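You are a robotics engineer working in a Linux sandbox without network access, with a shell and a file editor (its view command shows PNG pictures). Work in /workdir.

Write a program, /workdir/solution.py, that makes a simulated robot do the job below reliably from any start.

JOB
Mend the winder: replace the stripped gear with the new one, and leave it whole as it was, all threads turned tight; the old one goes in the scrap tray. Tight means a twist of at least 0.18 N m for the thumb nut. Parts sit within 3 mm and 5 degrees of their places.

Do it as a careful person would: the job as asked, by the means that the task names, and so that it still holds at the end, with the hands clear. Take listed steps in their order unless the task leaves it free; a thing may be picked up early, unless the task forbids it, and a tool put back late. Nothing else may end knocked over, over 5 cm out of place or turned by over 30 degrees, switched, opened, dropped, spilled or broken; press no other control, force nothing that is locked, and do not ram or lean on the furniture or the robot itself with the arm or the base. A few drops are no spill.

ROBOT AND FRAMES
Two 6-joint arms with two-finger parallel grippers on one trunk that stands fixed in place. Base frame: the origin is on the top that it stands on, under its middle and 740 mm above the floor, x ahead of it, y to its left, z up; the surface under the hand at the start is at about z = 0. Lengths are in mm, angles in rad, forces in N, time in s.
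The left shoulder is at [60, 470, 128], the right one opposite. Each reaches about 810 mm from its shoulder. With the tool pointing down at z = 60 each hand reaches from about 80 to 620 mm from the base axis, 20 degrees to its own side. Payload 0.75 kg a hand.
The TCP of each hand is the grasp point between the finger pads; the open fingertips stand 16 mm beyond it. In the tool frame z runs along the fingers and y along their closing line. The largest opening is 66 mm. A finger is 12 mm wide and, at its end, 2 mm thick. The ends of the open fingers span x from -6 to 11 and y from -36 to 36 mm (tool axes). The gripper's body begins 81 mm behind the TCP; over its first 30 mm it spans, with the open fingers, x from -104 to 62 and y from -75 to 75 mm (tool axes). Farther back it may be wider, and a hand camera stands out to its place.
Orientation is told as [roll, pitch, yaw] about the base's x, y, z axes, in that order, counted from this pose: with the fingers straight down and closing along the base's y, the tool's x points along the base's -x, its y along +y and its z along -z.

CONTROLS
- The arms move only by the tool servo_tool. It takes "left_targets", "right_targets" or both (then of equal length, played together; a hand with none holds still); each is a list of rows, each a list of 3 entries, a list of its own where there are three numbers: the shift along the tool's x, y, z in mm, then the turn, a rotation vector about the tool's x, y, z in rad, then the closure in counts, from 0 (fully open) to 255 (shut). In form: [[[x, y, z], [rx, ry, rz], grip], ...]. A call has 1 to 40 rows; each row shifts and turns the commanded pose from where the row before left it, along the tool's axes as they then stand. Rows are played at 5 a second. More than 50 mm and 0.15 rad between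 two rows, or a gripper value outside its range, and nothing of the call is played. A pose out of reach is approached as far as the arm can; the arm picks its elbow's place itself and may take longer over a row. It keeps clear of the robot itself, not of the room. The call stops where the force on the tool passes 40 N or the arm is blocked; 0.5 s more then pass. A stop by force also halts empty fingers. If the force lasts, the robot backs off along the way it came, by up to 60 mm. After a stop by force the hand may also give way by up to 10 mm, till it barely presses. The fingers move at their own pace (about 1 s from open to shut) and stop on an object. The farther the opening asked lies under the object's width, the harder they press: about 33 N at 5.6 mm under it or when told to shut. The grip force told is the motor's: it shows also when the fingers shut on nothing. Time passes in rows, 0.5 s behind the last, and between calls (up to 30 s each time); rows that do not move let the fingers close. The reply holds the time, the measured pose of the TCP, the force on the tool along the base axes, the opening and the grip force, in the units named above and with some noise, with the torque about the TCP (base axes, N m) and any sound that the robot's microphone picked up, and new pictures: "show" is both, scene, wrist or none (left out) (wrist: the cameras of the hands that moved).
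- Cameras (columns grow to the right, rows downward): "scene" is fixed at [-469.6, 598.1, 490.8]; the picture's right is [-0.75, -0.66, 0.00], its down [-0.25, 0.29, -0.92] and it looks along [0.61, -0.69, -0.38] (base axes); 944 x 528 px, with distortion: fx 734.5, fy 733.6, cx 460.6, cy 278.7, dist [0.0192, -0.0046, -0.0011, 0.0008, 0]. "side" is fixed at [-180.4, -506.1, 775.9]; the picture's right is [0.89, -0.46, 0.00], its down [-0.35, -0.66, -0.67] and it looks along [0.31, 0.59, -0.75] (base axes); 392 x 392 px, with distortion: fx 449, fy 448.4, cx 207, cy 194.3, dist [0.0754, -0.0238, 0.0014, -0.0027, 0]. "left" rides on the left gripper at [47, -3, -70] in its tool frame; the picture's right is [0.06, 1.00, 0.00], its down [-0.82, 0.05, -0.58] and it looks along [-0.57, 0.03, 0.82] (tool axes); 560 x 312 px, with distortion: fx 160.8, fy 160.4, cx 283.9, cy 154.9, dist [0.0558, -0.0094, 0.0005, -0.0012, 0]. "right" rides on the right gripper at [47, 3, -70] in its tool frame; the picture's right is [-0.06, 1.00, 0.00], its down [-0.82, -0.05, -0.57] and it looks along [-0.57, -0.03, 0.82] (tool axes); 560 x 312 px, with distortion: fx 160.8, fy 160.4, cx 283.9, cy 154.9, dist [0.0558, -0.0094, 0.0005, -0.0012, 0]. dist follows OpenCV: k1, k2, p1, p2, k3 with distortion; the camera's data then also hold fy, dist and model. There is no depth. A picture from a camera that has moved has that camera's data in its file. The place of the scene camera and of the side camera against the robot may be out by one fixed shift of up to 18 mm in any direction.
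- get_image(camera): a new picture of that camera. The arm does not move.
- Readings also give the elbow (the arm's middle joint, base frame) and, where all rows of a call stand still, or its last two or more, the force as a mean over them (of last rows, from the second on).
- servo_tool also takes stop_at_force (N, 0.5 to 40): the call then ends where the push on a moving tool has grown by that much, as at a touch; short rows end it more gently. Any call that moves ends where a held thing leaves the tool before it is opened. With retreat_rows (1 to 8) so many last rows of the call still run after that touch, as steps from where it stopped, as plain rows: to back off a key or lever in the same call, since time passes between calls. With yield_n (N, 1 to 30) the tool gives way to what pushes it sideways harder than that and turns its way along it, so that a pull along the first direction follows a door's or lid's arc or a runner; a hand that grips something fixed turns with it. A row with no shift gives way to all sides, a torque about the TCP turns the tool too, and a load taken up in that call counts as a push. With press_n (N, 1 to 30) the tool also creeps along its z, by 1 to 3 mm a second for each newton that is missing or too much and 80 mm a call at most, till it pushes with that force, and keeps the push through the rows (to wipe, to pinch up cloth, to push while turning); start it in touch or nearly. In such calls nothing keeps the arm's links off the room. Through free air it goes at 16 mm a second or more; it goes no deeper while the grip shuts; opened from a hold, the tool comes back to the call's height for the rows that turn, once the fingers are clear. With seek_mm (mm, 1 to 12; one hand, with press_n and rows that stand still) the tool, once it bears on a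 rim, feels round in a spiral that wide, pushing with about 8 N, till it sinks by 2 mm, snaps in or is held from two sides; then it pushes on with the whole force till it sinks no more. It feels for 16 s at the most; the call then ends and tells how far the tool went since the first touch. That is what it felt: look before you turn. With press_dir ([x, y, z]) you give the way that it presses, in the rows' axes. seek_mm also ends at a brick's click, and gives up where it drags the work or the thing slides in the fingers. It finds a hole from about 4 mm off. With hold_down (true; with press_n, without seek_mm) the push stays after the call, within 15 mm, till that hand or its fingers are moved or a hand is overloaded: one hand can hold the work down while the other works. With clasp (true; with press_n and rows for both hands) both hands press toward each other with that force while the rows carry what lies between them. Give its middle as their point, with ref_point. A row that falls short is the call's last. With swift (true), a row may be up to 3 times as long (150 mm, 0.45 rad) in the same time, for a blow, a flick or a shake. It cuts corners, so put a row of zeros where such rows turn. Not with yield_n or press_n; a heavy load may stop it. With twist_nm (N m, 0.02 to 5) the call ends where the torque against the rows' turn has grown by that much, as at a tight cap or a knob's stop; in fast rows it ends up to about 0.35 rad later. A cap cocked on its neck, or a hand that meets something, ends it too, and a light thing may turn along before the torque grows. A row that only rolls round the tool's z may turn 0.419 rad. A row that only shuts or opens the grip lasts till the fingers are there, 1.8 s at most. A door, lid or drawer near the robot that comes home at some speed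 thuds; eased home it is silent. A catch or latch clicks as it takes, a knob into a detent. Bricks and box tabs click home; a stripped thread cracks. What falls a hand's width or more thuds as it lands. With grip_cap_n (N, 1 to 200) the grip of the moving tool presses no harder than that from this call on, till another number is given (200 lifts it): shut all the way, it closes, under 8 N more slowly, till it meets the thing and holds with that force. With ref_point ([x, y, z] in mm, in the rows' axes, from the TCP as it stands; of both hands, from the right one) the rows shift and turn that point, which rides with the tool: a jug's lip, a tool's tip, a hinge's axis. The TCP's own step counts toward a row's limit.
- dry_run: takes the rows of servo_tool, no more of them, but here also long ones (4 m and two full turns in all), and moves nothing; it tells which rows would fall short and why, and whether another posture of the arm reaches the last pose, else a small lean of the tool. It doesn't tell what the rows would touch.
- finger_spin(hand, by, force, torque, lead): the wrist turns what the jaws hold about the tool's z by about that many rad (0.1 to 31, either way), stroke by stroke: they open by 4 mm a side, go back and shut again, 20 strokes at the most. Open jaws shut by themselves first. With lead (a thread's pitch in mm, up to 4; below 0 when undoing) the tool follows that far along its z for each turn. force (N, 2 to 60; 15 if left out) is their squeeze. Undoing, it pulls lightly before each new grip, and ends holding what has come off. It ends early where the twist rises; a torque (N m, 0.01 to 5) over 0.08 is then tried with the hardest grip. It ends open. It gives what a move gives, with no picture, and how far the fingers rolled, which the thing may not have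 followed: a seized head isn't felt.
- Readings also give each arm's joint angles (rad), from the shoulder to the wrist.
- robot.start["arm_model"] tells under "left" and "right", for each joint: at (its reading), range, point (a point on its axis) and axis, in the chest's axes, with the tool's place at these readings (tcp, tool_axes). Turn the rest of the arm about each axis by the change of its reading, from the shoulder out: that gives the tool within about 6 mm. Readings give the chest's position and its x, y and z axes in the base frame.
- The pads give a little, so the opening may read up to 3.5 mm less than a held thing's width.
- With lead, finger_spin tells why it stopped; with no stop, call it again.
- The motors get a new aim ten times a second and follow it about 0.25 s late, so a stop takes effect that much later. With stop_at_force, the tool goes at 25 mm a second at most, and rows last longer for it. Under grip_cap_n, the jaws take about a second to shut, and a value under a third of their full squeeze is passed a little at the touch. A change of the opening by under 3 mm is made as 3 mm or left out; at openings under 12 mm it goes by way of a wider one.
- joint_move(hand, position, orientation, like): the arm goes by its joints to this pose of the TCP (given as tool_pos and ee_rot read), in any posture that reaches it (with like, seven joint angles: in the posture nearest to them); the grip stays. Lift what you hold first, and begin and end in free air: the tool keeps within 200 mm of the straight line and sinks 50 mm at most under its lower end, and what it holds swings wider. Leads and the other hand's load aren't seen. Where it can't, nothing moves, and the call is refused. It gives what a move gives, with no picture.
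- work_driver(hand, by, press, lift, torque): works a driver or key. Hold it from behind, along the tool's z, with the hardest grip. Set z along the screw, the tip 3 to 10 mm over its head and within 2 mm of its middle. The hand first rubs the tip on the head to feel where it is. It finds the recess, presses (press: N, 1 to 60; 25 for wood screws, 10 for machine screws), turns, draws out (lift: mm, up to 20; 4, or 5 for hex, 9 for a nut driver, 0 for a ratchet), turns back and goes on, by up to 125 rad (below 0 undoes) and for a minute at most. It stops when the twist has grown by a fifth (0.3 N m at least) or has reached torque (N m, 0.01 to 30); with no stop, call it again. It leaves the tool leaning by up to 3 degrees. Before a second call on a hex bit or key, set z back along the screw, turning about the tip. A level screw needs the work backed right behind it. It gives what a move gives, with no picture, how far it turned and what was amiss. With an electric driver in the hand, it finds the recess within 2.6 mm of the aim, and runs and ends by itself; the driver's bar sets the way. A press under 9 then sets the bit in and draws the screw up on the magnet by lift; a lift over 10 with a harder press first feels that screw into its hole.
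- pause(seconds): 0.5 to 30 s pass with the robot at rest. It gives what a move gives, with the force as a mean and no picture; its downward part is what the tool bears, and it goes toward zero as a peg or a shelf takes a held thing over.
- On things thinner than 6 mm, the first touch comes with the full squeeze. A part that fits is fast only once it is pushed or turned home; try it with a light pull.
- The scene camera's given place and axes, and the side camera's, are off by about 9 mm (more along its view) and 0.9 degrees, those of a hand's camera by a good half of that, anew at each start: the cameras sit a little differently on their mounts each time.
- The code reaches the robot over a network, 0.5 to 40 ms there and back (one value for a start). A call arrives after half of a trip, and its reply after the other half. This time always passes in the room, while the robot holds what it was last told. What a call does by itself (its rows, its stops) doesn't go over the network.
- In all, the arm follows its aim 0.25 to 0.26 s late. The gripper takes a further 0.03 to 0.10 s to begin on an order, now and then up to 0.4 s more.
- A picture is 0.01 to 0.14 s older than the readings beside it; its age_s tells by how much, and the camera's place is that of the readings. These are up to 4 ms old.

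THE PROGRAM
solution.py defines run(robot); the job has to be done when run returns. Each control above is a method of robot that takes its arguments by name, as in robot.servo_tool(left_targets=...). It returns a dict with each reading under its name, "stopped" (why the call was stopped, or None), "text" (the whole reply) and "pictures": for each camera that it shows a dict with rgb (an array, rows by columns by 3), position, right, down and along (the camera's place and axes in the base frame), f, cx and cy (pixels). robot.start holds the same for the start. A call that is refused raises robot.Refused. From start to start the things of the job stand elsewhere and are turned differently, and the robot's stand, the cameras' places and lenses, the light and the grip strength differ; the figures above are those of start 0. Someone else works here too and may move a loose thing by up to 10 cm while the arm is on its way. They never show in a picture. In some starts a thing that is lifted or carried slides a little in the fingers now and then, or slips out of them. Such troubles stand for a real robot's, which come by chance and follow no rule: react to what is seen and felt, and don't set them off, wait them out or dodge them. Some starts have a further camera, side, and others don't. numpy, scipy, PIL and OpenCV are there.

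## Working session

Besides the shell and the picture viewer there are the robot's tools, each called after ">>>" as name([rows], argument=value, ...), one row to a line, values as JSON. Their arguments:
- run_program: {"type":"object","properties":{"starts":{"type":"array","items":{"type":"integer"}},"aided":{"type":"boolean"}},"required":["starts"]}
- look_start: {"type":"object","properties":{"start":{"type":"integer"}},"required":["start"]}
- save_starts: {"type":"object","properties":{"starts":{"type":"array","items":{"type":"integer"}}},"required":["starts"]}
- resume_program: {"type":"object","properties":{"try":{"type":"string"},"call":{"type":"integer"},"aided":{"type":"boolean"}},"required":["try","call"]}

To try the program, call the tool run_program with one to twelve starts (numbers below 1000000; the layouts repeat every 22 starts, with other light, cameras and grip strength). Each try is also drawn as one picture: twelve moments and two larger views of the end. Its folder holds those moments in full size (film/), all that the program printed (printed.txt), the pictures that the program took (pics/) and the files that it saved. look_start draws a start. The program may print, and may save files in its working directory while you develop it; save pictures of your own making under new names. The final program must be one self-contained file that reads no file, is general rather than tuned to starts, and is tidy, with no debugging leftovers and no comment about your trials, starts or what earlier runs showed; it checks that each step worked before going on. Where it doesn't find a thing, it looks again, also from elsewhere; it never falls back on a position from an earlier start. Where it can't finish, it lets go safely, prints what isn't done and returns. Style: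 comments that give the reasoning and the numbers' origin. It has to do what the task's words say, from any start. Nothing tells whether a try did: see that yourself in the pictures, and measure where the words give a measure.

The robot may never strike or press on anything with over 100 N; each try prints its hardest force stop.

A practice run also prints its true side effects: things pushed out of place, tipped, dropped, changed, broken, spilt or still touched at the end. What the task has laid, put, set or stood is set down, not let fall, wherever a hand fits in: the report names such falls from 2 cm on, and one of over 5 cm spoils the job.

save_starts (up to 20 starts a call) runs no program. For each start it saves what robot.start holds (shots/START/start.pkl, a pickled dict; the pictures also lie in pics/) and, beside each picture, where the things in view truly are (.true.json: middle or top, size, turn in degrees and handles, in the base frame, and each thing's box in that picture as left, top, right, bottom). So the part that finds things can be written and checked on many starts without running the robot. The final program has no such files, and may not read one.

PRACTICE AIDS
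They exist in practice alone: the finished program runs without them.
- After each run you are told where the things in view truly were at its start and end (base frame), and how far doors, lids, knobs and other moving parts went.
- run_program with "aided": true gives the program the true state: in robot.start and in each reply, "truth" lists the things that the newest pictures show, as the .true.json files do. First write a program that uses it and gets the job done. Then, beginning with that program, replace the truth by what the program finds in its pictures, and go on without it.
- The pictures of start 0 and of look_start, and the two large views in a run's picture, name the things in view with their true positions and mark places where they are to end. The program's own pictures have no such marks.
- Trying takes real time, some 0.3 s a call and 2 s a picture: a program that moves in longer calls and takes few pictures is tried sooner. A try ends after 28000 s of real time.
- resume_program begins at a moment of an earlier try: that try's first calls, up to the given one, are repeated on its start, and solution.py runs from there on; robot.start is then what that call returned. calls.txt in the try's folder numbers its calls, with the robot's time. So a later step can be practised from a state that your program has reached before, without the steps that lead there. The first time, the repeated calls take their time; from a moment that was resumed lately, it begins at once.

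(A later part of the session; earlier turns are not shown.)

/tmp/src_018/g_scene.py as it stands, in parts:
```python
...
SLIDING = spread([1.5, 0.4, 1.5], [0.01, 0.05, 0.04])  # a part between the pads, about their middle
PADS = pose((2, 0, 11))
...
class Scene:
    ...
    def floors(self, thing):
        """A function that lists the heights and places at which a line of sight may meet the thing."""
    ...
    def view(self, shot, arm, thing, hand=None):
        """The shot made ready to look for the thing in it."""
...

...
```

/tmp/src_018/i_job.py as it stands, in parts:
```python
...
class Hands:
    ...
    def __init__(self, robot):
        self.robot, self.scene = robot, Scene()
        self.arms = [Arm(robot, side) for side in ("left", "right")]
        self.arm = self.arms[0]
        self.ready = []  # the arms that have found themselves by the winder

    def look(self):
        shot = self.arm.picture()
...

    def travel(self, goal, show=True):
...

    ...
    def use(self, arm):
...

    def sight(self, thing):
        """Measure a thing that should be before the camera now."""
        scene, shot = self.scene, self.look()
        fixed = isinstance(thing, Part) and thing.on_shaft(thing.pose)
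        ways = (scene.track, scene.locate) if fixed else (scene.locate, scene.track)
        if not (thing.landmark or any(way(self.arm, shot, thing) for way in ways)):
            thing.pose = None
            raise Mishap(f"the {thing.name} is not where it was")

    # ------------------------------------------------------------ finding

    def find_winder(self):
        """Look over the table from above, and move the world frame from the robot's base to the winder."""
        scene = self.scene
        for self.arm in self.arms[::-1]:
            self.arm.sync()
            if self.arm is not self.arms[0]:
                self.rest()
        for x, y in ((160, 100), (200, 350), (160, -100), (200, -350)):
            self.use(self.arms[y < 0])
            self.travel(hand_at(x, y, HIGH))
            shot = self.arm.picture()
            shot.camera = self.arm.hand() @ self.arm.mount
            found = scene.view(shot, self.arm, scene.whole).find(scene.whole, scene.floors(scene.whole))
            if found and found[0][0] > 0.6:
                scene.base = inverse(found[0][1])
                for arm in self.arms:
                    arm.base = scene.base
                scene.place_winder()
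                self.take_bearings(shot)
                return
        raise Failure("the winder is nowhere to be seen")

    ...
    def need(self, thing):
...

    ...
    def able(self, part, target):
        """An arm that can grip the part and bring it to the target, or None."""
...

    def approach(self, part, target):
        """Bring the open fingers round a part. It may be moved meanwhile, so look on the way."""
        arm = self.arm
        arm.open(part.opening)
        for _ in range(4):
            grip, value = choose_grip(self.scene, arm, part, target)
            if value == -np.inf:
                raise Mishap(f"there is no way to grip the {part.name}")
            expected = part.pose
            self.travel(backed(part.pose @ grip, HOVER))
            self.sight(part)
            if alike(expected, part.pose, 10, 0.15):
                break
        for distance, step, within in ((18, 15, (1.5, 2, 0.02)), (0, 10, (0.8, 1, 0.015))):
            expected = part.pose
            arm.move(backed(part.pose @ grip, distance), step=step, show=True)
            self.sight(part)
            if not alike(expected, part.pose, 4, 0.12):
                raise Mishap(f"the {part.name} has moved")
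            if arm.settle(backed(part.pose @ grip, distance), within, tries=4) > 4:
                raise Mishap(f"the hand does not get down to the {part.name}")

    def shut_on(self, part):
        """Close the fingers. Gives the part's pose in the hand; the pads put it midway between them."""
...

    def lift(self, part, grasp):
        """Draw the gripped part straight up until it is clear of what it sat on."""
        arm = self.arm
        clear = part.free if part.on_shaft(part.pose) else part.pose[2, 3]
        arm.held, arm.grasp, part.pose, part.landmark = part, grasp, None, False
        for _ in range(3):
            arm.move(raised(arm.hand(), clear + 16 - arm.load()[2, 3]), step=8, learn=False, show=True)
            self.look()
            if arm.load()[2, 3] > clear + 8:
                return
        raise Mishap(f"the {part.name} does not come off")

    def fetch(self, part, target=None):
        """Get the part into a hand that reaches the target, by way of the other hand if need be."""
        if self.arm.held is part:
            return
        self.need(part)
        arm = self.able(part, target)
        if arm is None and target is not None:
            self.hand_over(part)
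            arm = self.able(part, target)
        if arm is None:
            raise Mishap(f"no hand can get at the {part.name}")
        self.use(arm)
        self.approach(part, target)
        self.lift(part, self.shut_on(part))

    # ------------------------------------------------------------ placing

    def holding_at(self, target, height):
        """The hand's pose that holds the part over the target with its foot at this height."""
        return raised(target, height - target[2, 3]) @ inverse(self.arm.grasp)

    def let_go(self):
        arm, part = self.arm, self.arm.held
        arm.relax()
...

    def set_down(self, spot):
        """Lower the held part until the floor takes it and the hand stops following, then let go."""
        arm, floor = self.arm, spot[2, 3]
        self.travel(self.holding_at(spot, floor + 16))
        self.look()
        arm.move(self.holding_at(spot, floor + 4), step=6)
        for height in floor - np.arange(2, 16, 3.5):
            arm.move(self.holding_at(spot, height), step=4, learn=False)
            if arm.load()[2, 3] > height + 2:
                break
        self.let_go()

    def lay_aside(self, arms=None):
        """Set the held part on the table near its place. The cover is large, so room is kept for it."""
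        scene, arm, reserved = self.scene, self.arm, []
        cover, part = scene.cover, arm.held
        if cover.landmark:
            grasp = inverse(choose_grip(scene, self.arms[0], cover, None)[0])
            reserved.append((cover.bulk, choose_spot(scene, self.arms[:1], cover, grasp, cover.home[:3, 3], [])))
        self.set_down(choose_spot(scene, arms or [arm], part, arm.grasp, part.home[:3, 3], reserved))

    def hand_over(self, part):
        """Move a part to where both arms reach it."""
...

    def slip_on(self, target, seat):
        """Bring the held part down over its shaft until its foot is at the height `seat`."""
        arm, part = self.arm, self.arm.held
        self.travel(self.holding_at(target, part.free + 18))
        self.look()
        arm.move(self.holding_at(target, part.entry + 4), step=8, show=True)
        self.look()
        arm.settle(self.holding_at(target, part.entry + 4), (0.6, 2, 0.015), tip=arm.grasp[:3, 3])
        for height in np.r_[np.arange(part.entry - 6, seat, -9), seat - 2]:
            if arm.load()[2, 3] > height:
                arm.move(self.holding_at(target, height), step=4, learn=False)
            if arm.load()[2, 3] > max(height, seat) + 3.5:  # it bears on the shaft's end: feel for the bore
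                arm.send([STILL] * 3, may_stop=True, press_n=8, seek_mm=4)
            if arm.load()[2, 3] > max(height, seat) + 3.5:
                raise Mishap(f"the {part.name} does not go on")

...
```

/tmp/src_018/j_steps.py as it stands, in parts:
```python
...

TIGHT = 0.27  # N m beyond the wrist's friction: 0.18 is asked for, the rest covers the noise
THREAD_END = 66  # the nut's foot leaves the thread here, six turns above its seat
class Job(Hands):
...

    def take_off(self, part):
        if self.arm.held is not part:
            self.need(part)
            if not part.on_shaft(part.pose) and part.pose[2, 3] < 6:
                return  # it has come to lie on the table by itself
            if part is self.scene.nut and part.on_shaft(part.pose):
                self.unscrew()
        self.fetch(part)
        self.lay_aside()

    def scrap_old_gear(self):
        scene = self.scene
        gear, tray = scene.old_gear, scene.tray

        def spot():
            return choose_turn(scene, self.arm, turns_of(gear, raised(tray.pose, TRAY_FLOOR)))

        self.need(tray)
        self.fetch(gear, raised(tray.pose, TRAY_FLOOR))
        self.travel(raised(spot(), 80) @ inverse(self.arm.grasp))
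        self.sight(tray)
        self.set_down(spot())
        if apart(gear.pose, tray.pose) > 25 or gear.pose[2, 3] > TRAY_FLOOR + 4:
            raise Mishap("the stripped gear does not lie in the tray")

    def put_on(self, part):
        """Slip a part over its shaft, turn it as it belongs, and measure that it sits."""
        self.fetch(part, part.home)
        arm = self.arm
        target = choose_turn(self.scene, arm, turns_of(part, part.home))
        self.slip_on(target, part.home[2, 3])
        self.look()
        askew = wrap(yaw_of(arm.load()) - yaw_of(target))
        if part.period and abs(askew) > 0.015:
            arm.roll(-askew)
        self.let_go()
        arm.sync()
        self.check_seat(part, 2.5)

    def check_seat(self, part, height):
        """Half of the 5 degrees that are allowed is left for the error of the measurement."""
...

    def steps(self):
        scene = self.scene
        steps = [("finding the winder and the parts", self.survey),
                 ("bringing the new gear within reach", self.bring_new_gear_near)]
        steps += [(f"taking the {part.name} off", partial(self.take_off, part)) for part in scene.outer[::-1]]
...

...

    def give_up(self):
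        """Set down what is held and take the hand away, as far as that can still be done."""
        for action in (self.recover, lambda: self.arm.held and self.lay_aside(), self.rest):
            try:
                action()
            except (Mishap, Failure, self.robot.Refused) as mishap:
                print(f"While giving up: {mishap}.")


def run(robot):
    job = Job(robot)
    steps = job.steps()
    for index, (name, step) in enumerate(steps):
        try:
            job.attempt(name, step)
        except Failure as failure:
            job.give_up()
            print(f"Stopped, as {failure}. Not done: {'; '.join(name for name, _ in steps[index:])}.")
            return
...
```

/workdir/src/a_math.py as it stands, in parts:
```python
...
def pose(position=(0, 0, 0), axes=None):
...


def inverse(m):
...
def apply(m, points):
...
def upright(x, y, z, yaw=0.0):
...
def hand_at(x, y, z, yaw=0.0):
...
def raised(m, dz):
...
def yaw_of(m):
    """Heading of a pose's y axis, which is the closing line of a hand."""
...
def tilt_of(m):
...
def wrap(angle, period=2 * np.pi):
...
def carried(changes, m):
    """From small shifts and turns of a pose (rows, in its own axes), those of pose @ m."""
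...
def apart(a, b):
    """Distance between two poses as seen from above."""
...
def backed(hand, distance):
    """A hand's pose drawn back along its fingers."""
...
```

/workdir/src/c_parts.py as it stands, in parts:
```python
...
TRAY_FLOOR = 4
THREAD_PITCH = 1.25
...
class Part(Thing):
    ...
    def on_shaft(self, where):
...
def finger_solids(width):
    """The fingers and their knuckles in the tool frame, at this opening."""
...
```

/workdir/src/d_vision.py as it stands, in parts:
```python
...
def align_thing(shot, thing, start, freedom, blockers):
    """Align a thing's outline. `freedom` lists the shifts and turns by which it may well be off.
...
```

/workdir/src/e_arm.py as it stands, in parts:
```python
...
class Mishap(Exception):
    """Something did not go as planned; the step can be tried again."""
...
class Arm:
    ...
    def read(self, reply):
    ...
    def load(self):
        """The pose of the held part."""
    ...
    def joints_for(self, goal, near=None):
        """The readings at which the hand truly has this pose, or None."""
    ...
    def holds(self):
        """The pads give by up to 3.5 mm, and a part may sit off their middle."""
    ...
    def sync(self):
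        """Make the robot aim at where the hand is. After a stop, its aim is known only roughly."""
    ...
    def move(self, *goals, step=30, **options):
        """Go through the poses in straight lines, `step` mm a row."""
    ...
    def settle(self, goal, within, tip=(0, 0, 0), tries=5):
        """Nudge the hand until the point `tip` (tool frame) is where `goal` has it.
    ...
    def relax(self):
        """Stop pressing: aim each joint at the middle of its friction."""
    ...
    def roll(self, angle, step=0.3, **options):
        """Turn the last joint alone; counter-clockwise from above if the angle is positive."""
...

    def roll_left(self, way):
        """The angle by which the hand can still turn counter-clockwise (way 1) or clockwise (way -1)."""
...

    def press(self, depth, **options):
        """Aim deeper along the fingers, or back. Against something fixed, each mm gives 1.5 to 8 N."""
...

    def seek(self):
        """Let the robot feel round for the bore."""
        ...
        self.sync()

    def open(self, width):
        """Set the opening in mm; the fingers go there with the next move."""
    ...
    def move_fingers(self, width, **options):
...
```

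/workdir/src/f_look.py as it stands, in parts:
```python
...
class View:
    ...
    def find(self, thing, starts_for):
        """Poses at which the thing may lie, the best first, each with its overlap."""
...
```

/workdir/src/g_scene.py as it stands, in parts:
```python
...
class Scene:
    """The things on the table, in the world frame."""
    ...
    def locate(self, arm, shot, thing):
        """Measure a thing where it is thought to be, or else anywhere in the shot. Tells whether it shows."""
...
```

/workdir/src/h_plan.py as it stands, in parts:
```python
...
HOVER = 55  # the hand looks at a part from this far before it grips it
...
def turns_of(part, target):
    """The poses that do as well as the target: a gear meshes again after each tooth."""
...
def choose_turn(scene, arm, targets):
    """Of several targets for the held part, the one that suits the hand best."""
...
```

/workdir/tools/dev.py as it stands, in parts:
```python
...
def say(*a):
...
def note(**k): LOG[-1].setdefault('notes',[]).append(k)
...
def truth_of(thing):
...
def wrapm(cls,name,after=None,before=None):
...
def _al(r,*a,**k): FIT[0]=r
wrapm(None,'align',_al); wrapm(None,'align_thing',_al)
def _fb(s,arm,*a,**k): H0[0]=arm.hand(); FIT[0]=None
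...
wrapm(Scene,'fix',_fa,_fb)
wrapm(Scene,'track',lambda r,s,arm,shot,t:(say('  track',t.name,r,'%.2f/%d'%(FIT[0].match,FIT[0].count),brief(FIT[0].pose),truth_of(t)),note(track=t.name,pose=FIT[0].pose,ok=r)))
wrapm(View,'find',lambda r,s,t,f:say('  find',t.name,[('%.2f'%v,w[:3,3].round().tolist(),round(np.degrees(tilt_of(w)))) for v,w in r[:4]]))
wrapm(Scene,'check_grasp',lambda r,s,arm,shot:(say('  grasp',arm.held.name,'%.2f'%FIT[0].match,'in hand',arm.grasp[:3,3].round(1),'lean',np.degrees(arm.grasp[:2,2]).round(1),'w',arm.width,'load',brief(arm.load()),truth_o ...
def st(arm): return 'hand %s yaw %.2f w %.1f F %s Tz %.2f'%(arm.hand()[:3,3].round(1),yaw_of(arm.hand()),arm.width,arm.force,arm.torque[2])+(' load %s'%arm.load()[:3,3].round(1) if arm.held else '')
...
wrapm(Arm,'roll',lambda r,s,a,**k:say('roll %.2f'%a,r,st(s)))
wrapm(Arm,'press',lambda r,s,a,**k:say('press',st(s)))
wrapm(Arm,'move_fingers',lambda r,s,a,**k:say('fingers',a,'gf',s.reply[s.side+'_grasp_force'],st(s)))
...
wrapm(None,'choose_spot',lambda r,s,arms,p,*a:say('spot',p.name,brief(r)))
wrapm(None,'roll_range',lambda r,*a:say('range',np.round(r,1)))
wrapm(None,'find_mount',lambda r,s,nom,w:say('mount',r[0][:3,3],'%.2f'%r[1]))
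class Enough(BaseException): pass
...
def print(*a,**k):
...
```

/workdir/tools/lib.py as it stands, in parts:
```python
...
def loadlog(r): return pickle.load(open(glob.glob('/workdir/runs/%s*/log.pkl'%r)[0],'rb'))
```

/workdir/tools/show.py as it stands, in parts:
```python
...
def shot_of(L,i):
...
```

```bash
cd /workdir; cat > /tmp/ed.py <<'E'
def sub(f,a,b,n=1):
    s=open('/workdir/src/'+f).read(); assert s.count(a)>=1,(f,a[:50]); open('/workdir/src/'+f,'w').write(s.replace(a,b,n))
def between(f,a,b,new):
    s=open('/workdir/src/'+f).read(); i=s.index(a); j=s.index(b,i) if b else len(s); open('/workdir/src/'+f,'w').write(s[:i]+new+s[j:])
E
cp /tmp/ed.py tools/ed.py; cd tools; python3 - <<'E'
from ed import *
between('e_arm.py','    def roll_left','    def press(','''    def roll_left(self, way, q=None):
        """The angle by which the hand can still turn counter-clockwise (way 1) or clockwise (way -1)."""
        return way * self.ROLL_LIMIT - self.chain.roll_sign * (self.q if q is None else q)[5]

''')
sub('e_arm.py','    def seek(self):','''    def touch(self, depth):
        """Feel downwards until the hand bears on something, by this depth at most.

        Friction alone reads as 4 to 7 N on the way down, and lets the hand trail by some mm.
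        """
        limit, start = np.clip(self.force[2], 6, 9) + 5, self.hand()[2, 3]
        for gone in np.arange(2.5, depth + 2.5, 2.5):
            self.press(2.5)
            if self.force[2] > limit or start - self.hand()[2, 3] < gone - 9:
                break

    def seek(self):''')

between('i_job.py','    def sight(self','    # ------------------------------------------------------------ finding','''    def sight(self, thing):
        """Measure a thing that should be before the camera now."""
        shot = self.look()
        if not (thing.landmark or self.scene.locate(self.arm, shot, thing)):
            thing.pose = None
            raise Mishap(f"the {thing.name} is not where it was")

''')
sub('i_job.py','''            found = scene.view(shot, self.arm, scene.whole).find(scene.whole, scene.floors(scene.whole))
            if found and found[0][0] > 0.6:
                scene.base = inverse(found[0][1])
''','''            found = scene.find(self.arm, shot, scene.whole)
            if found:
                scene.base = inverse(found[0])
''')
between('i_job.py','    def approach(self','        arm = self.arm\n        arm.open(part.opening)','''    def approach(self, part, target=None):
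        """Bring the open fingers round a part. It may be moved meanwhile, so look on the way."""
''')
sub('i_job.py','''        arm = self.arm
        arm.open(part.opening)
        for _ in range(4):
''','''        arm = self.able(part, target)
        if arm is None:
            raise Mishap(f"no hand can get at the {part.name}")
        self.use(arm)
        arm.open(part.opening)
        for _ in range(4):
''')
between('i_job.py','    def lift(self','    # ------------------------------------------------------------ placing','''    def lift(self, part, grasp):
        """Draw the gripped part straight up until it is clear of what it sat on."""
        clear = part.free if part.on_shaft(part.pose) else part.pose[2, 3]
        self.arm.held, self.arm.grasp = part, grasp
        part.pose, part.landmark, part.snapped = None, False, False
        self.draw_up(clear)

    def draw_up(self, clear):
        arm = self.arm
        for _ in range(2):
            arm.move(raised(arm.hand(), clear + 16 - arm.load()[2, 3]), step=8, learn=False, show=True)
            for _ in range(10):  # a push fit takes its gear along as far as the cover, and then needs a pull
                if arm.load()[2, 3] < clear + 9:
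                    arm.press(-4)
            self.look()
            if arm.load()[2, 3] > clear + 7:
                return
        raise Mishap(f"the {arm.held.name} does not come off")

    def fetch(self, part, target=None):
        """Get the part into a hand that reaches the target, by way of the other hand if need be."""
        if self.arm.held is part:
            return
        self.need(part)
        if target is not None and self.able(part, target) is None:
            self.hand_over(part)
        self.approach(part, target)
        self.pick_up(part)

    def pick_up(self, part):
        self.lift(part, self.shut_on(part))

''')
between('i_job.py','    def set_down(self','    def lay_aside','''    def set_down(self, spot):
        """Lower the held part until the floor takes it, then let go."""
        arm, floor = self.arm, spot[2, 3]
        self.travel(self.holding_at(spot, floor + 18))
        self.look()
        arm.move(self.holding_at(spot, floor + 5), step=6)
        arm.touch(20)
        self.let_go()

''')
between('i_job.py','        for height in np.r_[np.arange(part.entry',None,'''        arm.move(self.holding_at(target, part.entry - 1), step=3, learn=False)
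        for seeks in range(4):
            if seeks:  # it bears on the shaft's end or on a step
                arm.seek()
            arm.touch(arm.load()[2, 3] - seat + 8)
            if arm.load()[2, 3] < seat + 3.5:
                return
        raise Mishap(f"the {part.name} does not go on")

    def recover(self):
        """Get the working hand into free air, with what it still holds."""
        arm, part = self.arm, self.arm.held
        if part and not arm.holds():
            part.last_seen, arm.held = arm.load(), None
        arm.sync()
        if arm.held:
            height = arm.load()[2, 3]
            self.draw_up(max(height - 6, part.free) if apart(arm.load(), part.home) < 20 else height - 6)
        else:
            if arm.grip == 255 and arm.width > 5:
                arm.move_fingers(arm.width + 14)
            arm.move(raised(arm.hand(), np.clip(180 - arm.hand()[2, 3], 1, HOVER)), step=10, learn=False, show=True)
            self.look()


''')

between('j_steps.py','    def take_off(self','    def steps(self)','''    def take_off(self, part):
        if self.arm.held is not part:
            self.need(part)
            if not part.on_shaft(part.pose) and part.pose[2, 3] < 6:
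                return  # it has come to lie on the table by itself
        self.fetch(part)
        self.lay_aside()

    def pick_up(self, part):
        if part is self.scene.nut and part.on_shaft(part.pose):
            self.unscrew()
        else:
            super().pick_up(part)

    def scrap_old_gear(self):
        scene = self.scene
        gear, tray = scene.old_gear, scene.tray

        def spot():
            return choose_turn(scene, self.arm, turns_of(gear, raised(tray.pose, TRAY_FLOOR)))

        self.need(tray)
        self.fetch(gear, raised(tray.pose, TRAY_FLOOR))
        for _ in range(3):  # the tray may be moved meanwhile
            expected = tray.pose
            self.travel(raised(spot(), 70) @ inverse(self.arm.grasp))
            self.sight(tray)
            if apart(expected, tray.pose) < 10:
                break
        self.set_down(spot())
        self.sight(tray)
        if apart(gear.pose, tray.pose) > 25 or gear.pose[2, 3] > tray.pose[2, 3] + TRAY_FLOOR + 6:
            raise Mishap("the stripped gear does not lie in the tray")

    def put_on(self, part):
        """Slip a part over its shaft, turn it as it belongs, and measure that it sits."""
        self.fetch(part, part.home)
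        arm = self.arm
        arm.sounds.clear()
        self.slip_on(choose_turn(self.scene, arm, turns_of(part, part.home)), part.home[2, 3])
        part.snapped = "snap" in arm.sounds
        if part is self.scene.crank:  # let go, it would lean towards its knob and turn
            self.snap(part)
        for _ in range(2 * bool(part.period)):
            self.look()
            askew = wrap(yaw_of(arm.load()), part.period)
            if abs(askew) < 0.02:
                break
            arm.roll(-askew)
        self.let_go()
        self.check_seat(part, 3)

    def sits(self, part, height):
        """Of the 5 degrees that are allowed, 2 are left for the error of the measurement."""
        return part.pose is not None and part.on_shaft(part.pose) and part.pose[2, 3] < part.home[2, 3] + height \\
            and not (part.period and abs(wrap(yaw_of(part.pose), part.period)) > np.radians(3))

    def check_seat(self, part, height):
        if not self.sits(part, height):
            raise Mishap(f"the {part.name} does not sit right")
        if part.snapped or part is self.scene.cover:
            part.pose, part.landmark = part.home @ upright(0, 0, 0, yaw_of(part.pose)), True

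    def snap(self, part):
        """Push until a snap is heard. Stay under the robot's stop at 40 N, and give up if the pads slide."""
        arm, start = self.arm, self.arm.hand()[2, 3]
        for _ in range(25):
            if part.snapped or arm.force[2] > 37 or arm.hand()[2, 3] < start - 7:
                break
            arm.press(1.8 if arm.force[2] < 28 else 0.9)
            part.snapped = "snap" in arm.sounds

    def push_from_above(self, part):
        """Snap a part home with the shut fingertips, which cannot slide as the pads do."""
        arm, tips = self.arm, (4, 0, 16)
        arm.open(0)
        arm.sounds.clear()
        top = raised(part.home, part.pose[2, 3] - part.home[2, 3] + part.hub_top)[:3, 3]
        goal = hand_at(*top, yaw_of(arm.hand())) @ pose(-np.array(tips))
        arm.move(raised(goal, 25))
        for tries in range(3):
            arm.move(raised(goal, 10), step=8, show=True)
            self.look()
            arm.move(raised(goal, 3), step=3)
            arm.touch(12)
            miss = (apply(arm.hand(), tips) - top) * [1, 1, 0]
            if np.linalg.norm(miss) < 1.3:  # a push off its middle would cock it
                break
            goal = pose(-miss) @ goal
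        part.snapped = "snap" in arm.sounds
        self.snap(part)
        arm.relax()
        arm.move(raised(goal, 15), step=5, learn=False)
        arm.open(part.opening)
        arm.move(raised(goal, 40), step=10, show=True)
        self.sight(part)

    def push_on(self, part):
        """Fit the crank or the cone, which are push fits."""
        if not self.sits(part, 3):
            self.put_on(part)
        if not part.snapped:
            self.push_from_above(part)
        if not part.snapped:
            raise Mishap(f"the {part.name} has not snapped home")
        self.check_seat(part, 2)

    # ------------------------------------------------------------ the thumb nut

    def grip_for_stroke(self, way):
        """Roll the open hand back and grip the nut for a stroke (way 1 undoes). Gives the grasp."""
        arm, nut = self.arm, self.scene.nut
        arm.roll(arm.roll_left(-way), step=0.4, show=True)
        self.sight(nut)
        if not nut.on_shaft(nut.pose):
            raise Mishap("the thumb nut is not on its stud")
        arm.settle(hand_at(0, 0, nut.pose[2, 3] + nut.tips + 16, yaw_of(arm.hand())), (0.8, 1.2, 0.02), tries=4)
        return self.shut_on(nut)

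    def comes_along(self):
        """Pull lightly, with about 10 N. Tells whether the gripped nut follows."""
        arm, before = self.arm, self.arm.hand()
        arm.move(raised(before, 8), step=4, learn=False)
        if arm.hand()[2, 3] > before[2, 3] + 4.5:
            return True
        arm.relax()
        return False

    def unscrew(self):
        arm, nut = self.arm, self.scene.nut
        nut.landmark = False
        for _ in range(16):
            grasp, stroke = self.grip_for_stroke(1), arm.roll_left(1)
            arm.roll(stroke)
            nut.pose = raised(nut.pose, THREAD_PITCH * stroke / (2 * np.pi))
            if nut.pose[2, 3] > THREAD_END - 1.5 and self.comes_along():
                return self.lift(nut, grasp)
            arm.move_fingers(nut.opening)
        raise Mishap("the thumb nut does not come off")

    def start_thread(self):
        """Set the nut on the stud and give it one long stroke, after which it must hold."""
        nut = self.scene.nut
        self.fetch(nut, nut.home)
        arm = self.arm
        hand = hand_at(0, 0, THREAD_END + nut.tips + 16, yaw_of(self.scene.base))
        yaw = yaw_of(hand) + arm.roll_left(1, arm.joints_for(hand)) + yaw_of(arm.load()) - yaw_of(arm.hand())
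        self.slip_on(upright(0, 0, THREAD_END, yaw), THREAD_END)
        stroke = arm.roll_left(-1)
        arm.roll(stroke, twist_nm=0.25)
        if self.comes_along():
            raise Mishap("the thumb nut has not caught the thread")
        nut.pose = nut.last_seen = upright(0, 0, THREAD_END + THREAD_PITCH * stroke / (2 * np.pi))
        arm.held = None
        arm.move_fingers(nut.opening)

    def screw_on(self):
        nut = self.scene.nut
        if self.arm.held is not nut:
            self.need(nut)
        if nut.pose is not None and nut.on_shaft(nut.pose) and nut.pose[2, 3] < THREAD_END - 1:
            self.approach(nut)
        else:
            self.start_thread()
        arm = self.arm
        for _ in range(16):
            self.grip_for_stroke(-1)
            arm.roll(-0.15)
            running = arm.torque[2]
            # A stop by torque comes a quarter of a second late, so the last turns are slow.
            step = 0.08 if nut.pose[2, 3] < nut.home[2, 3] + 1.8 else 0.3
            seated = not arm.roll(arm.roll_left(-1) + 0.4, step, twist_nm=0.15, may_stop=True)
            tight = seated and self.tighten(running)
            arm.move_fingers(nut.opening)
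            if seated:
                arm.sync()
            if tight:
                arm.move(backed(arm.hand(), HOVER), step=15, show=True)
                self.sight(nut)
                return self.check_seat(nut, 2)
        raise Mishap("the thumb nut does not get tight")

    def tighten(self, running):
        """Turn on in small steps, each 0.1 to 0.2 N m against the soft wrist, until the twist is there."""
        for _ in range(15):
            self.arm.roll(-0.015)
            if self.arm.torque[2] - running > TIGHT:
                return True
        return False

    # ------------------------------------------------------------ the whole

''')
sub('j_steps.py','''TIGHT = 0.27  # N m beyond the wrist's friction: 0.18 is asked for, the rest covers the noise''','''TIGHT = 0.27  # N m beyond what free turning takes: 0.18 is asked for, the rest covers the noise''')
between('j_steps.py','    def give_up','\n\ndef run','''    def give_up(self):
        """Set down what is held and take the hand away, as far as that can still be done."""
        def put_away():
            self.recover()
            if self.arm.held:
                self.lay_aside()

        for action in (put_away, lambda: self.arm.held and self.set_free(), self.rest):
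            try:
                action()
            except (Mishap, Failure, self.robot.Refused) as mishap:
                print(f"While giving up: {mishap}.")

    def set_free(self):
        """Let go of a part that cannot be brought to a free place, once something carries it."""
        self.arm.touch(self.arm.load()[2, 3])
        self.let_go()
''')
s=open('dev.py').read()
a=s.index("wrapm(Scene,'track'"); b=s.index("wrapm(View,'find'")
s=s[:a]+'''FITS=[]
wrapm(Scene,'fit',lambda r,*a:FITS.append(r))
def _loc(r,s,arm,shot,t):
    f=max(FITS,key=lambda f:f.match,default=None)
    say('  track',t.name,r,' '.join('%.2f/%d'%(x.match,x.count) for x in FITS),brief(t.pose if r else f and f.pose),truth_of(t))
    if f: note(track=t.name,pose=f.pose,ok=r)
wrapm(Scene,'locate',_loc,lambda *a:FITS.clear())
'''+s[b:]
s=s.replace("wrapm(None,'roll_range',lambda r,*a:say('range',np.round(r,1)))\n","wrapm(Arm,'seek',lambda r,s:say('seek',st(s)))\nwrapm(Arm,'sync',lambda r,s:say('sync',st(s)))\nwrapm(Arm,'relax',lambda r,s:say('relax',st(s)))\n")
s=s.replace("wrapm(None,'align',_al); wrapm(None,'align_thing',_al)","wrapm(None,'align',_al); wrapm(None,'align_thing',_al)")
s=s.replace("wrapm(Arm,'press',lambda r,s,a,**k:say('press',st(s)))","wrapm(Arm,'press',lambda r,s,a,**k:say('press',a,st(s)))")
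open('dev.py','w').write(s)
E
cd ..; tools/build.sh /tmp/e0.py; cat > tools/refit.py <<'E'
# replay the vision of a logged run with the present code (poses as logged)
from show import *
import time
class A: pass
def arm_of(n,T):
    a=A(); a.width=n['width']; a.hand=lambda:n['hand']; a.held=T.get(n['held']); a.grasp=n['grasp']; a.load=lambda:n['hand']@a.grasp; return a
def scene_at(L,i):
    s,n=shot_of(L,i); sc=Scene(); T={t.name:t for t in sc.things}; sc.base=n['base']
    for k,p in n['poses'].items(): T[k].pose=T[k].last_seen=p; T[k].landmark=k in n['marks']
    return s,n,sc,T,arm_of(n,T)
def brief(m): return 'None' if m is None else '%s yaw %.1f tilt %.1f'%(m[:3,3].round(1),np.degrees(yaw_of(m)),np.degrees(tilt_of(m)))
def true(L,i,name):
    name={'cover':'gear cover'}.get(name,name); o=[x for x in L[0]['out']['truth'] if x['name']=='thumb nut'][0]['centre']
    t=[x for x in L[i]['out'].get('truth',[]) if x['name']==name]
    return t and (np.array(t[0]['centre'])-[o[0],o[1],0],wrap(t[0]['yaw']+90,360),t[0]['tilt'])
if __name__=='__main__':
  for run in sys.argv[2:]:
    L=loadlog(run); name=sys.argv[1]
    for i,e in enumerate(L):
        if not any(x.get('track')==name for x in e.get('notes',[])): continue
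        s,n,sc,T,a=scene_at(L,i); t=T[name]; t0=time.time()
        if a.held is t:
            f=align_thing(s,t,a.load(),carried(SLIDING,inverse(PADS)@a.grasp),[(finger_solids(a.width),a.hand())])
        elif t.pose is not None: f=sc.fit(a,s,t,t.pose)
        else: continue
        print(run[-3:],i,'H' if a.held is t else '-','%.2f/%d'%(f.match,f.count),brief(f.pose),*true(L,i,name),'%.1fs'%(time.time()-t0))
E
cd tools; python3 refit.py crank 018_start10 018_start0 | sed 's/  */ /g' | awk 'NR%2==0'
```

```text
t10 34 H 0.89/123 [-98.8 144.7 19.4] yaw -0.5 tilt 16.4 [-99. 171. 36.] 0.0 16 0.0s
t10 243 - 0.91/143 [-99.7 150.2 3.6] yaw 2.7 tilt 17.1 [-101. 177. 20.] 3.0 17 0.0s
t10 249 - 0.63/144 [-99.7 149.6 3.5] yaw 1.8 tilt 19.3 [-101. 177. 20.] 3.0 17 0.1s
t10 256 H 0.89/124 [ 2.8 62.5 93.1] yaw -4.5 tilt 6.8 [ 6. 86. 114.] -5.0 7 0.1s
t10 266 H 0.86/125 [ 0.2 59.3 65.2] yaw -6.2 tilt 1.4 [ 3. 80. 89.] -6.0 1 0.1s
t10 276 - 0.83/156 [-0.1 59.7 65.4] yaw -4.5 tilt 5.4 [ 2. 83. 87.] -5.0 6 0.0s
t10 282 - 0.83/151 [-0.3 60. 65.5] yaw -4.5 tilt 5.6 [ 2. 83. 87.] -5.0 6 0.2s
t10 288 H 0.82/130 [-0.1 57.2 95.6] yaw -0.0 tilt 2.1 [ 1. 78. 119.] -1.0 2 0.0s
t10 298 H 0.78/97 [ 1. 59.8 67.2] yaw 2.1 tilt 5.0 [ 0. 79. 93.] 3.0 5 0.1s
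t10 314 - 0.86/157 [-0.4 60. 65.6] yaw -0.1 tilt 5.0 [ 0. 83. 87.] -1.0 6 0.0s
t10 333 - 0.86/158 [-0.2 60.1 65.3] yaw -7.4 tilt 5.7 [ 3. 83. 87.] -8.0 6 0.0s
t10 336 - 0.88/161 [-0.2 60. 65.4] yaw -7.1 tilt 5.8 [ 3. 83. 87.] -8.0 6 0.0s
t10 341 H 0.75/104 [ 0.8 60.5 94.3] yaw 2.1 tilt 6.1 [ 0. 79. 120.] 1.0 6 0.1s
t10 348 H 0.72/103 [-0.1 59.4 65.3] yaw -0.3 tilt 7.5 [ 1. 83. 87.] -1.0 8 0.2s
t10 357 - 0.94/142 [-0.7 59.5 66.4] yaw 4.2 tilt 5.9 [-2. 83. 87.] 4.0 6 0.2s
t10 359 - 0.88/142 [-0.6 59.6 65.7] yaw 4.1 tilt 5.8 [-2. 83. 87.] 4.0 6 0.2s
t10 364 H 0.90/120 [-0.2 61.1 95. ] yaw 0.7 tilt 4.0 [ 1. 81. 120.] 1.0 4 0.1s
t10 369 H 0.79/120 [ 0.3 59.8 65.6] yaw 0.7 tilt 3.7 [ 1. 80. 90.] 1.0 4 0.1s
t10 383 - 0.92/130 [-0.5 59.9 64.6] yaw -0.4 tilt 0.4 [ 0. 81. 88.] -1.0 0 0.0s
rt0 43 H 0.87/122 [ 54.7 167.9 19.3] yaw -90.2 tilt 16.5 [ 81. 167. 35.] -90.0 16 0.0s
rt0 446 - 0.93/144 [ 54.9 167.3 3.8] yaw -90.1 tilt 17.3 [ 81. 167. 20.] -90.0 17 0.0s
rt0 449 - 0.91/125 [ 55.2 167.7 3.9] yaw -89.9 tilt 17.2 [ 81. 167. 20.] -90.0 17 0.0s
rt0 454 H 0.81/125 [ 3.6 60.8 93.3] yaw 0.2 tilt 4.2 [ 3. 80. 118.] 0.0 4 0.1s
rt0 462 H 0.70/124 [ 0.9 58.2 63.9] yaw -0.1 tilt 2.9 [ 1. 79. 90.] 0.0 4 0.2s
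```

```bash
cd /workdir && ls && wc -l src/* solution.py && cat tools/build.sh && ls runs | tail -5
```

```text
__pycache__
pics
runs
shots
solution.py
src
start0
tools
     9 src/0_head.py
   103 src/a_math.py
   195 src/b_shapes.py
   179 src/c_parts.py
   159 src/d_vision.py
   323 src/e_arm.py
   128 src/f_look.py
   130 src/g_scene.py
   119 src/h_plan.py
   251 src/i_job.py
   276 src/j_steps.py
  1978 solution.py
  3850 total
#!/bin/sh
# build.sh [experiment]  -> solution.py
cd /workdir; cat src/*.py > solution.py
if [ -n "$1" ]; then cat tools/dev.py "$1" >> solution.py; fi
cp solution.py tools/sol.py; python3 -m py_compile solution.py
017_start5
018_start0
018_start10
018_start13
018_start5
```

```bash
cd /workdir && cat src/i_job.py
```

```text
# ---------------------------------------------------------------- looking and handling

HIGH = 320  # a hand at this height clears even the leaflet, which stands 265 mm tall


class Hands:
    """Finding, taking and placing parts. One arm works while the other waits over its own side."""

    def __init__(self, robot):
        self.robot, self.scene = robot, Scene()
        self.arms = [Arm(robot, side) for side in ("left", "right")]
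        self.ready = []  # the arms that have found themselves by the winder

    def look(self):
        shot = self.arm.picture()
        self.scene.fix(self.arm, shot)
        if self.arm.held:
            self.scene.check_grasp(self.arm, shot)
        return shot

    def travel(self, goal, show=True):
        self.arm.move(*choose_route(self.scene, self.arm, goal), show=show)

    def rest(self):
        shoulder = self.arm.chain.shoulder
        self.travel(self.scene.base @ hand_at(shoulder[0] + 240, shoulder[1], HIGH), show=False)

    def use(self, arm):
        if arm is not self.arm:
            self.rest()
            self.arm = arm

    def sight(self, thing):
        """Measure a thing that should be before the camera now."""
        shot = self.look()
        if not (thing.landmark or self.scene.locate(self.arm, shot, thing)):
            thing.pose = None
            raise Mishap(f"the {thing.name} is not where it was")

    # ------------------------------------------------------------ finding

    def find_winder(self):
        """Look over the table from above, and move the world frame from the robot's base to the winder."""
        scene = self.scene
        for self.arm in self.arms[::-1]:
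            self.arm.sync()
            if self.arm is not self.arms[0]:
                self.rest()
        for x, y in ((160, 100), (200, 350), (160, -100), (200, -350)):
            self.use(self.arms[y < 0])
            self.travel(hand_at(x, y, HIGH))
            shot = self.arm.picture()
            shot.camera = self.arm.hand() @ self.arm.mount
            found = scene.find(self.arm, shot, scene.whole)
            if found:
                scene.base = inverse(found[0])
                for arm in self.arms:
                    arm.base = scene.base
                scene.place_winder()
                self.take_bearings(shot)
                return
        raise Failure("the winder is nowhere to be seen")

    def take_bearings(self, shot):
        """Fix the arm by the whole winder, and note the other things that the shot shows."""
        scene, arm = self.scene, self.arm
        if scene.fix(arm, shot, rough=arm not in self.ready) and arm not in self.ready:
            self.ready.append(arm)
        for thing in (scene.leaflet, scene.tray, scene.new_gear):
            if thing.pose is None and arm in self.ready:
                scene.locate(arm, shot, thing)

    def calibrate(self, arm):
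        """Look at the winder in three postures, so that the errors of the joints can be told apart."""
        self.use(arm)
        facing = None
        for height, turn in ((250, 0), (200, 0.8), (200, -0.8)):
            yaws = np.arange(-1.5, 1.6, 0.3) if facing is None else [facing + turn]
            goal = choose_viewpoint(self.scene, arm, self.scene.whole.cloud, height, yaws)
            if goal is not None:
                facing = yaw_of(inverse(self.scene.base) @ goal) - turn
                self.travel(goal)
                self.take_bearings(arm.picture())

    def search(self, thing):
        """Look where the thing was last seen, then all over the table. Tells whether it was found."""
        scene = self.scene
        places = [(apply(scene.base, (x, y, 0)), HIGH - 40, (0.0,))
                  for y in (0, 250, -250, 480, -480) for x in (100, 330)]
        if thing.last_seen is not None:
            places.insert(0, (thing.last_seen[:3, 3] * [1, 1, 0], 180, (0.0, 1.2, -1.2, 2.4)))
        for place, height, yaws in places:
            arm = min(self.ready, key=lambda arm: scene.distance(arm, pose(place)) - 100 * (arm is self.arm))
            for yaw in yaws:
                goal = choose_viewpoint(scene, arm, place + 100 * ring(12)[0], height, [yaw])
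                if goal is not None:
                    self.use(arm)
                    self.travel(goal)
                    if scene.locate(arm, self.look(), thing):
                        return True
        return False

    def need(self, thing):
        if thing.pose is None and not self.search(thing):
            raise Failure(f"the {thing.name} is nowhere to be seen")

    # ------------------------------------------------------------ taking

    def able(self, part, target):
        """An arm that can grip the part and bring it to the target, or None."""
        return next((arm for arm in self.arms if arm in self.ready
                     and choose_grip(self.scene, arm, part, target)[1] > -np.inf), None)

    def approach(self, part, target=None):
        """Bring the open fingers round a part. It may be moved meanwhile, so look on the way."""
        arm = self.able(part, target)
        if arm is None:
            raise Mishap(f"no hand can get at the {part.name}")
        self.use(arm)
        arm.open(part.opening)
        for _ in range(4):
            grip, value = choose_grip(self.scene, arm, part, target)
            if value == -np.inf:
                raise Mishap(f"there is no way to grip the {part.name}")
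            expected = part.pose
            self.travel(backed(part.pose @ grip, HOVER))
            self.sight(part)
            if alike(expected, part.pose, 10, 0.15):
                break
        for distance, step, within in ((18, 15, (1.5, 2, 0.02)), (0, 10, (0.8, 1, 0.015))):
            expected = part.pose
            arm.move(backed(part.pose @ grip, distance), step=step, show=True)
            self.sight(part)
            if not alike(expected, part.pose, 4, 0.12):
                raise Mishap(f"the {part.name} has moved")
            if arm.settle(backed(part.pose @ grip, distance), within, tries=4) > 4:
                raise Mishap(f"the hand does not get down to the {part.name}")

    def shut_on(self, part):
        """Close the fingers. Gives the part's pose in the hand; the pads put it midway between them."""
        arm = self.arm
        arm.move_fingers(0)
        if not part.width - 5 < arm.width < part.width + 2.5:
            raise Mishap(f"the fingers did not shut on the {part.name}")
        grasp = inverse(arm.hand()) @ part.pose
        return pose((0, -apply(grasp, (0, 0, part.tips + 4))[1], 0)) @ grasp

    def lift(self, part, grasp):
        """Draw the gripped part straight up until it is clear of what it sat on."""
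        clear = part.free if part.on_shaft(part.pose) else part.pose[2, 3]
        self.arm.held, self.arm.grasp = part, grasp
        part.pose, part.landmark, part.snapped = None, False, False
        self.draw_up(clear)

    def draw_up(self, clear):
        arm = self.arm
        for _ in range(2):
            arm.move(raised(arm.hand(), clear + 16 - arm.load()[2, 3]), step=8, learn=False, show=True)
            for _ in range(10):  # a push fit takes its gear along as far as the cover, and then needs a pull
                if arm.load()[2, 3] < clear + 9:
                    arm.press(-4)
            self.look()
            if arm.load()[2, 3] > clear + 7:
                return
        raise Mishap(f"the {arm.held.name} does not come off")

    def fetch(self, part, target=None):
        """Get the part into a hand that reaches the target, by way of the other hand if need be."""
        if self.arm.held is part:
            return
        self.need(part)
        if target is not None and self.able(part, target) is None:
            self.hand_over(part)
        self.approach(part, target)
        self.pick_up(part)

    def pick_up(self, part):
        self.lift(part, self.shut_on(part))

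    # ------------------------------------------------------------ placing

    def holding_at(self, target, height):
        """The hand's pose that holds the part over the target with its foot at this height."""
        return raised(target, height - target[2, 3]) @ inverse(self.arm.grasp)

    def let_go(self):
        arm, part = self.arm, self.arm.held
        arm.relax()
        part.pose = part.last_seen = arm.load()
        arm.held = None
        arm.move_fingers(part.opening)
        arm.move(backed(arm.hand(), HOVER), step=15, show=True)
        self.sight(part)

    def set_down(self, spot):
        """Lower the held part until the floor takes it, then let go."""
        arm, floor = self.arm, spot[2, 3]
        self.travel(self.holding_at(spot, floor + 18))
        self.look()
        arm.move(self.holding_at(spot, floor + 5), step=6)
        arm.touch(20)
        self.let_go()

    def lay_aside(self, arms=None):
        """Set the held part on the table near its place. The cover is large, so room is kept for it."""
        scene, arm, reserved = self.scene, self.arm, []
        cover, part = scene.cover, arm.held
        if cover.landmark:
            grasp = inverse(choose_grip(scene, self.arms[0], cover, None)[0])
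            reserved.append((cover.bulk, choose_spot(scene, self.arms[:1], cover, grasp, cover.home[:3, 3], [])))
        self.set_down(choose_spot(scene, arms or [arm], part, arm.grasp, part.home[:3, 3], reserved))

    def hand_over(self, part):
        """Move a part to where both arms reach it."""
        self.fetch(part)
        self.lay_aside(self.ready)

    def slip_on(self, target, seat):
        """Bring the held part down over its shaft until its foot is at the height `seat`."""
        arm, part = self.arm, self.arm.held
        self.travel(self.holding_at(target, part.free + 18))
        self.look()
        arm.move(self.holding_at(target, part.entry + 4), step=8, show=True)
        self.look()
        arm.settle(self.holding_at(target, part.entry + 4), (0.6, 2, 0.015), tip=arm.grasp[:3, 3])
        arm.move(self.holding_at(target, part.entry - 1), step=3, learn=False)
        for seeks in range(4):
            if seeks:  # it bears on the shaft's end or on a step
                arm.seek()
            arm.touch(arm.load()[2, 3] - seat + 8)
            if arm.load()[2, 3] < seat + 3.5:
                return
        raise Mishap(f"the {part.name} does not go on")

    def recover(self):
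        """Get the working hand into free air, with what it still holds."""
        arm, part = self.arm, self.arm.held
        if part and not arm.holds():
            part.last_seen, arm.held = arm.load(), None
        arm.sync()
        if arm.held:
            height = arm.load()[2, 3]
            self.draw_up(max(height - 6, part.free) if apart(arm.load(), part.home) < 20 else height - 6)
        else:
            if arm.grip == 255 and arm.width > 5:
                arm.move_fingers(arm.width + 14)
            arm.move(raised(arm.hand(), np.clip(180 - arm.hand()[2, 3], 1, HOVER)), step=10, learn=False, show=True)
            self.look()
```

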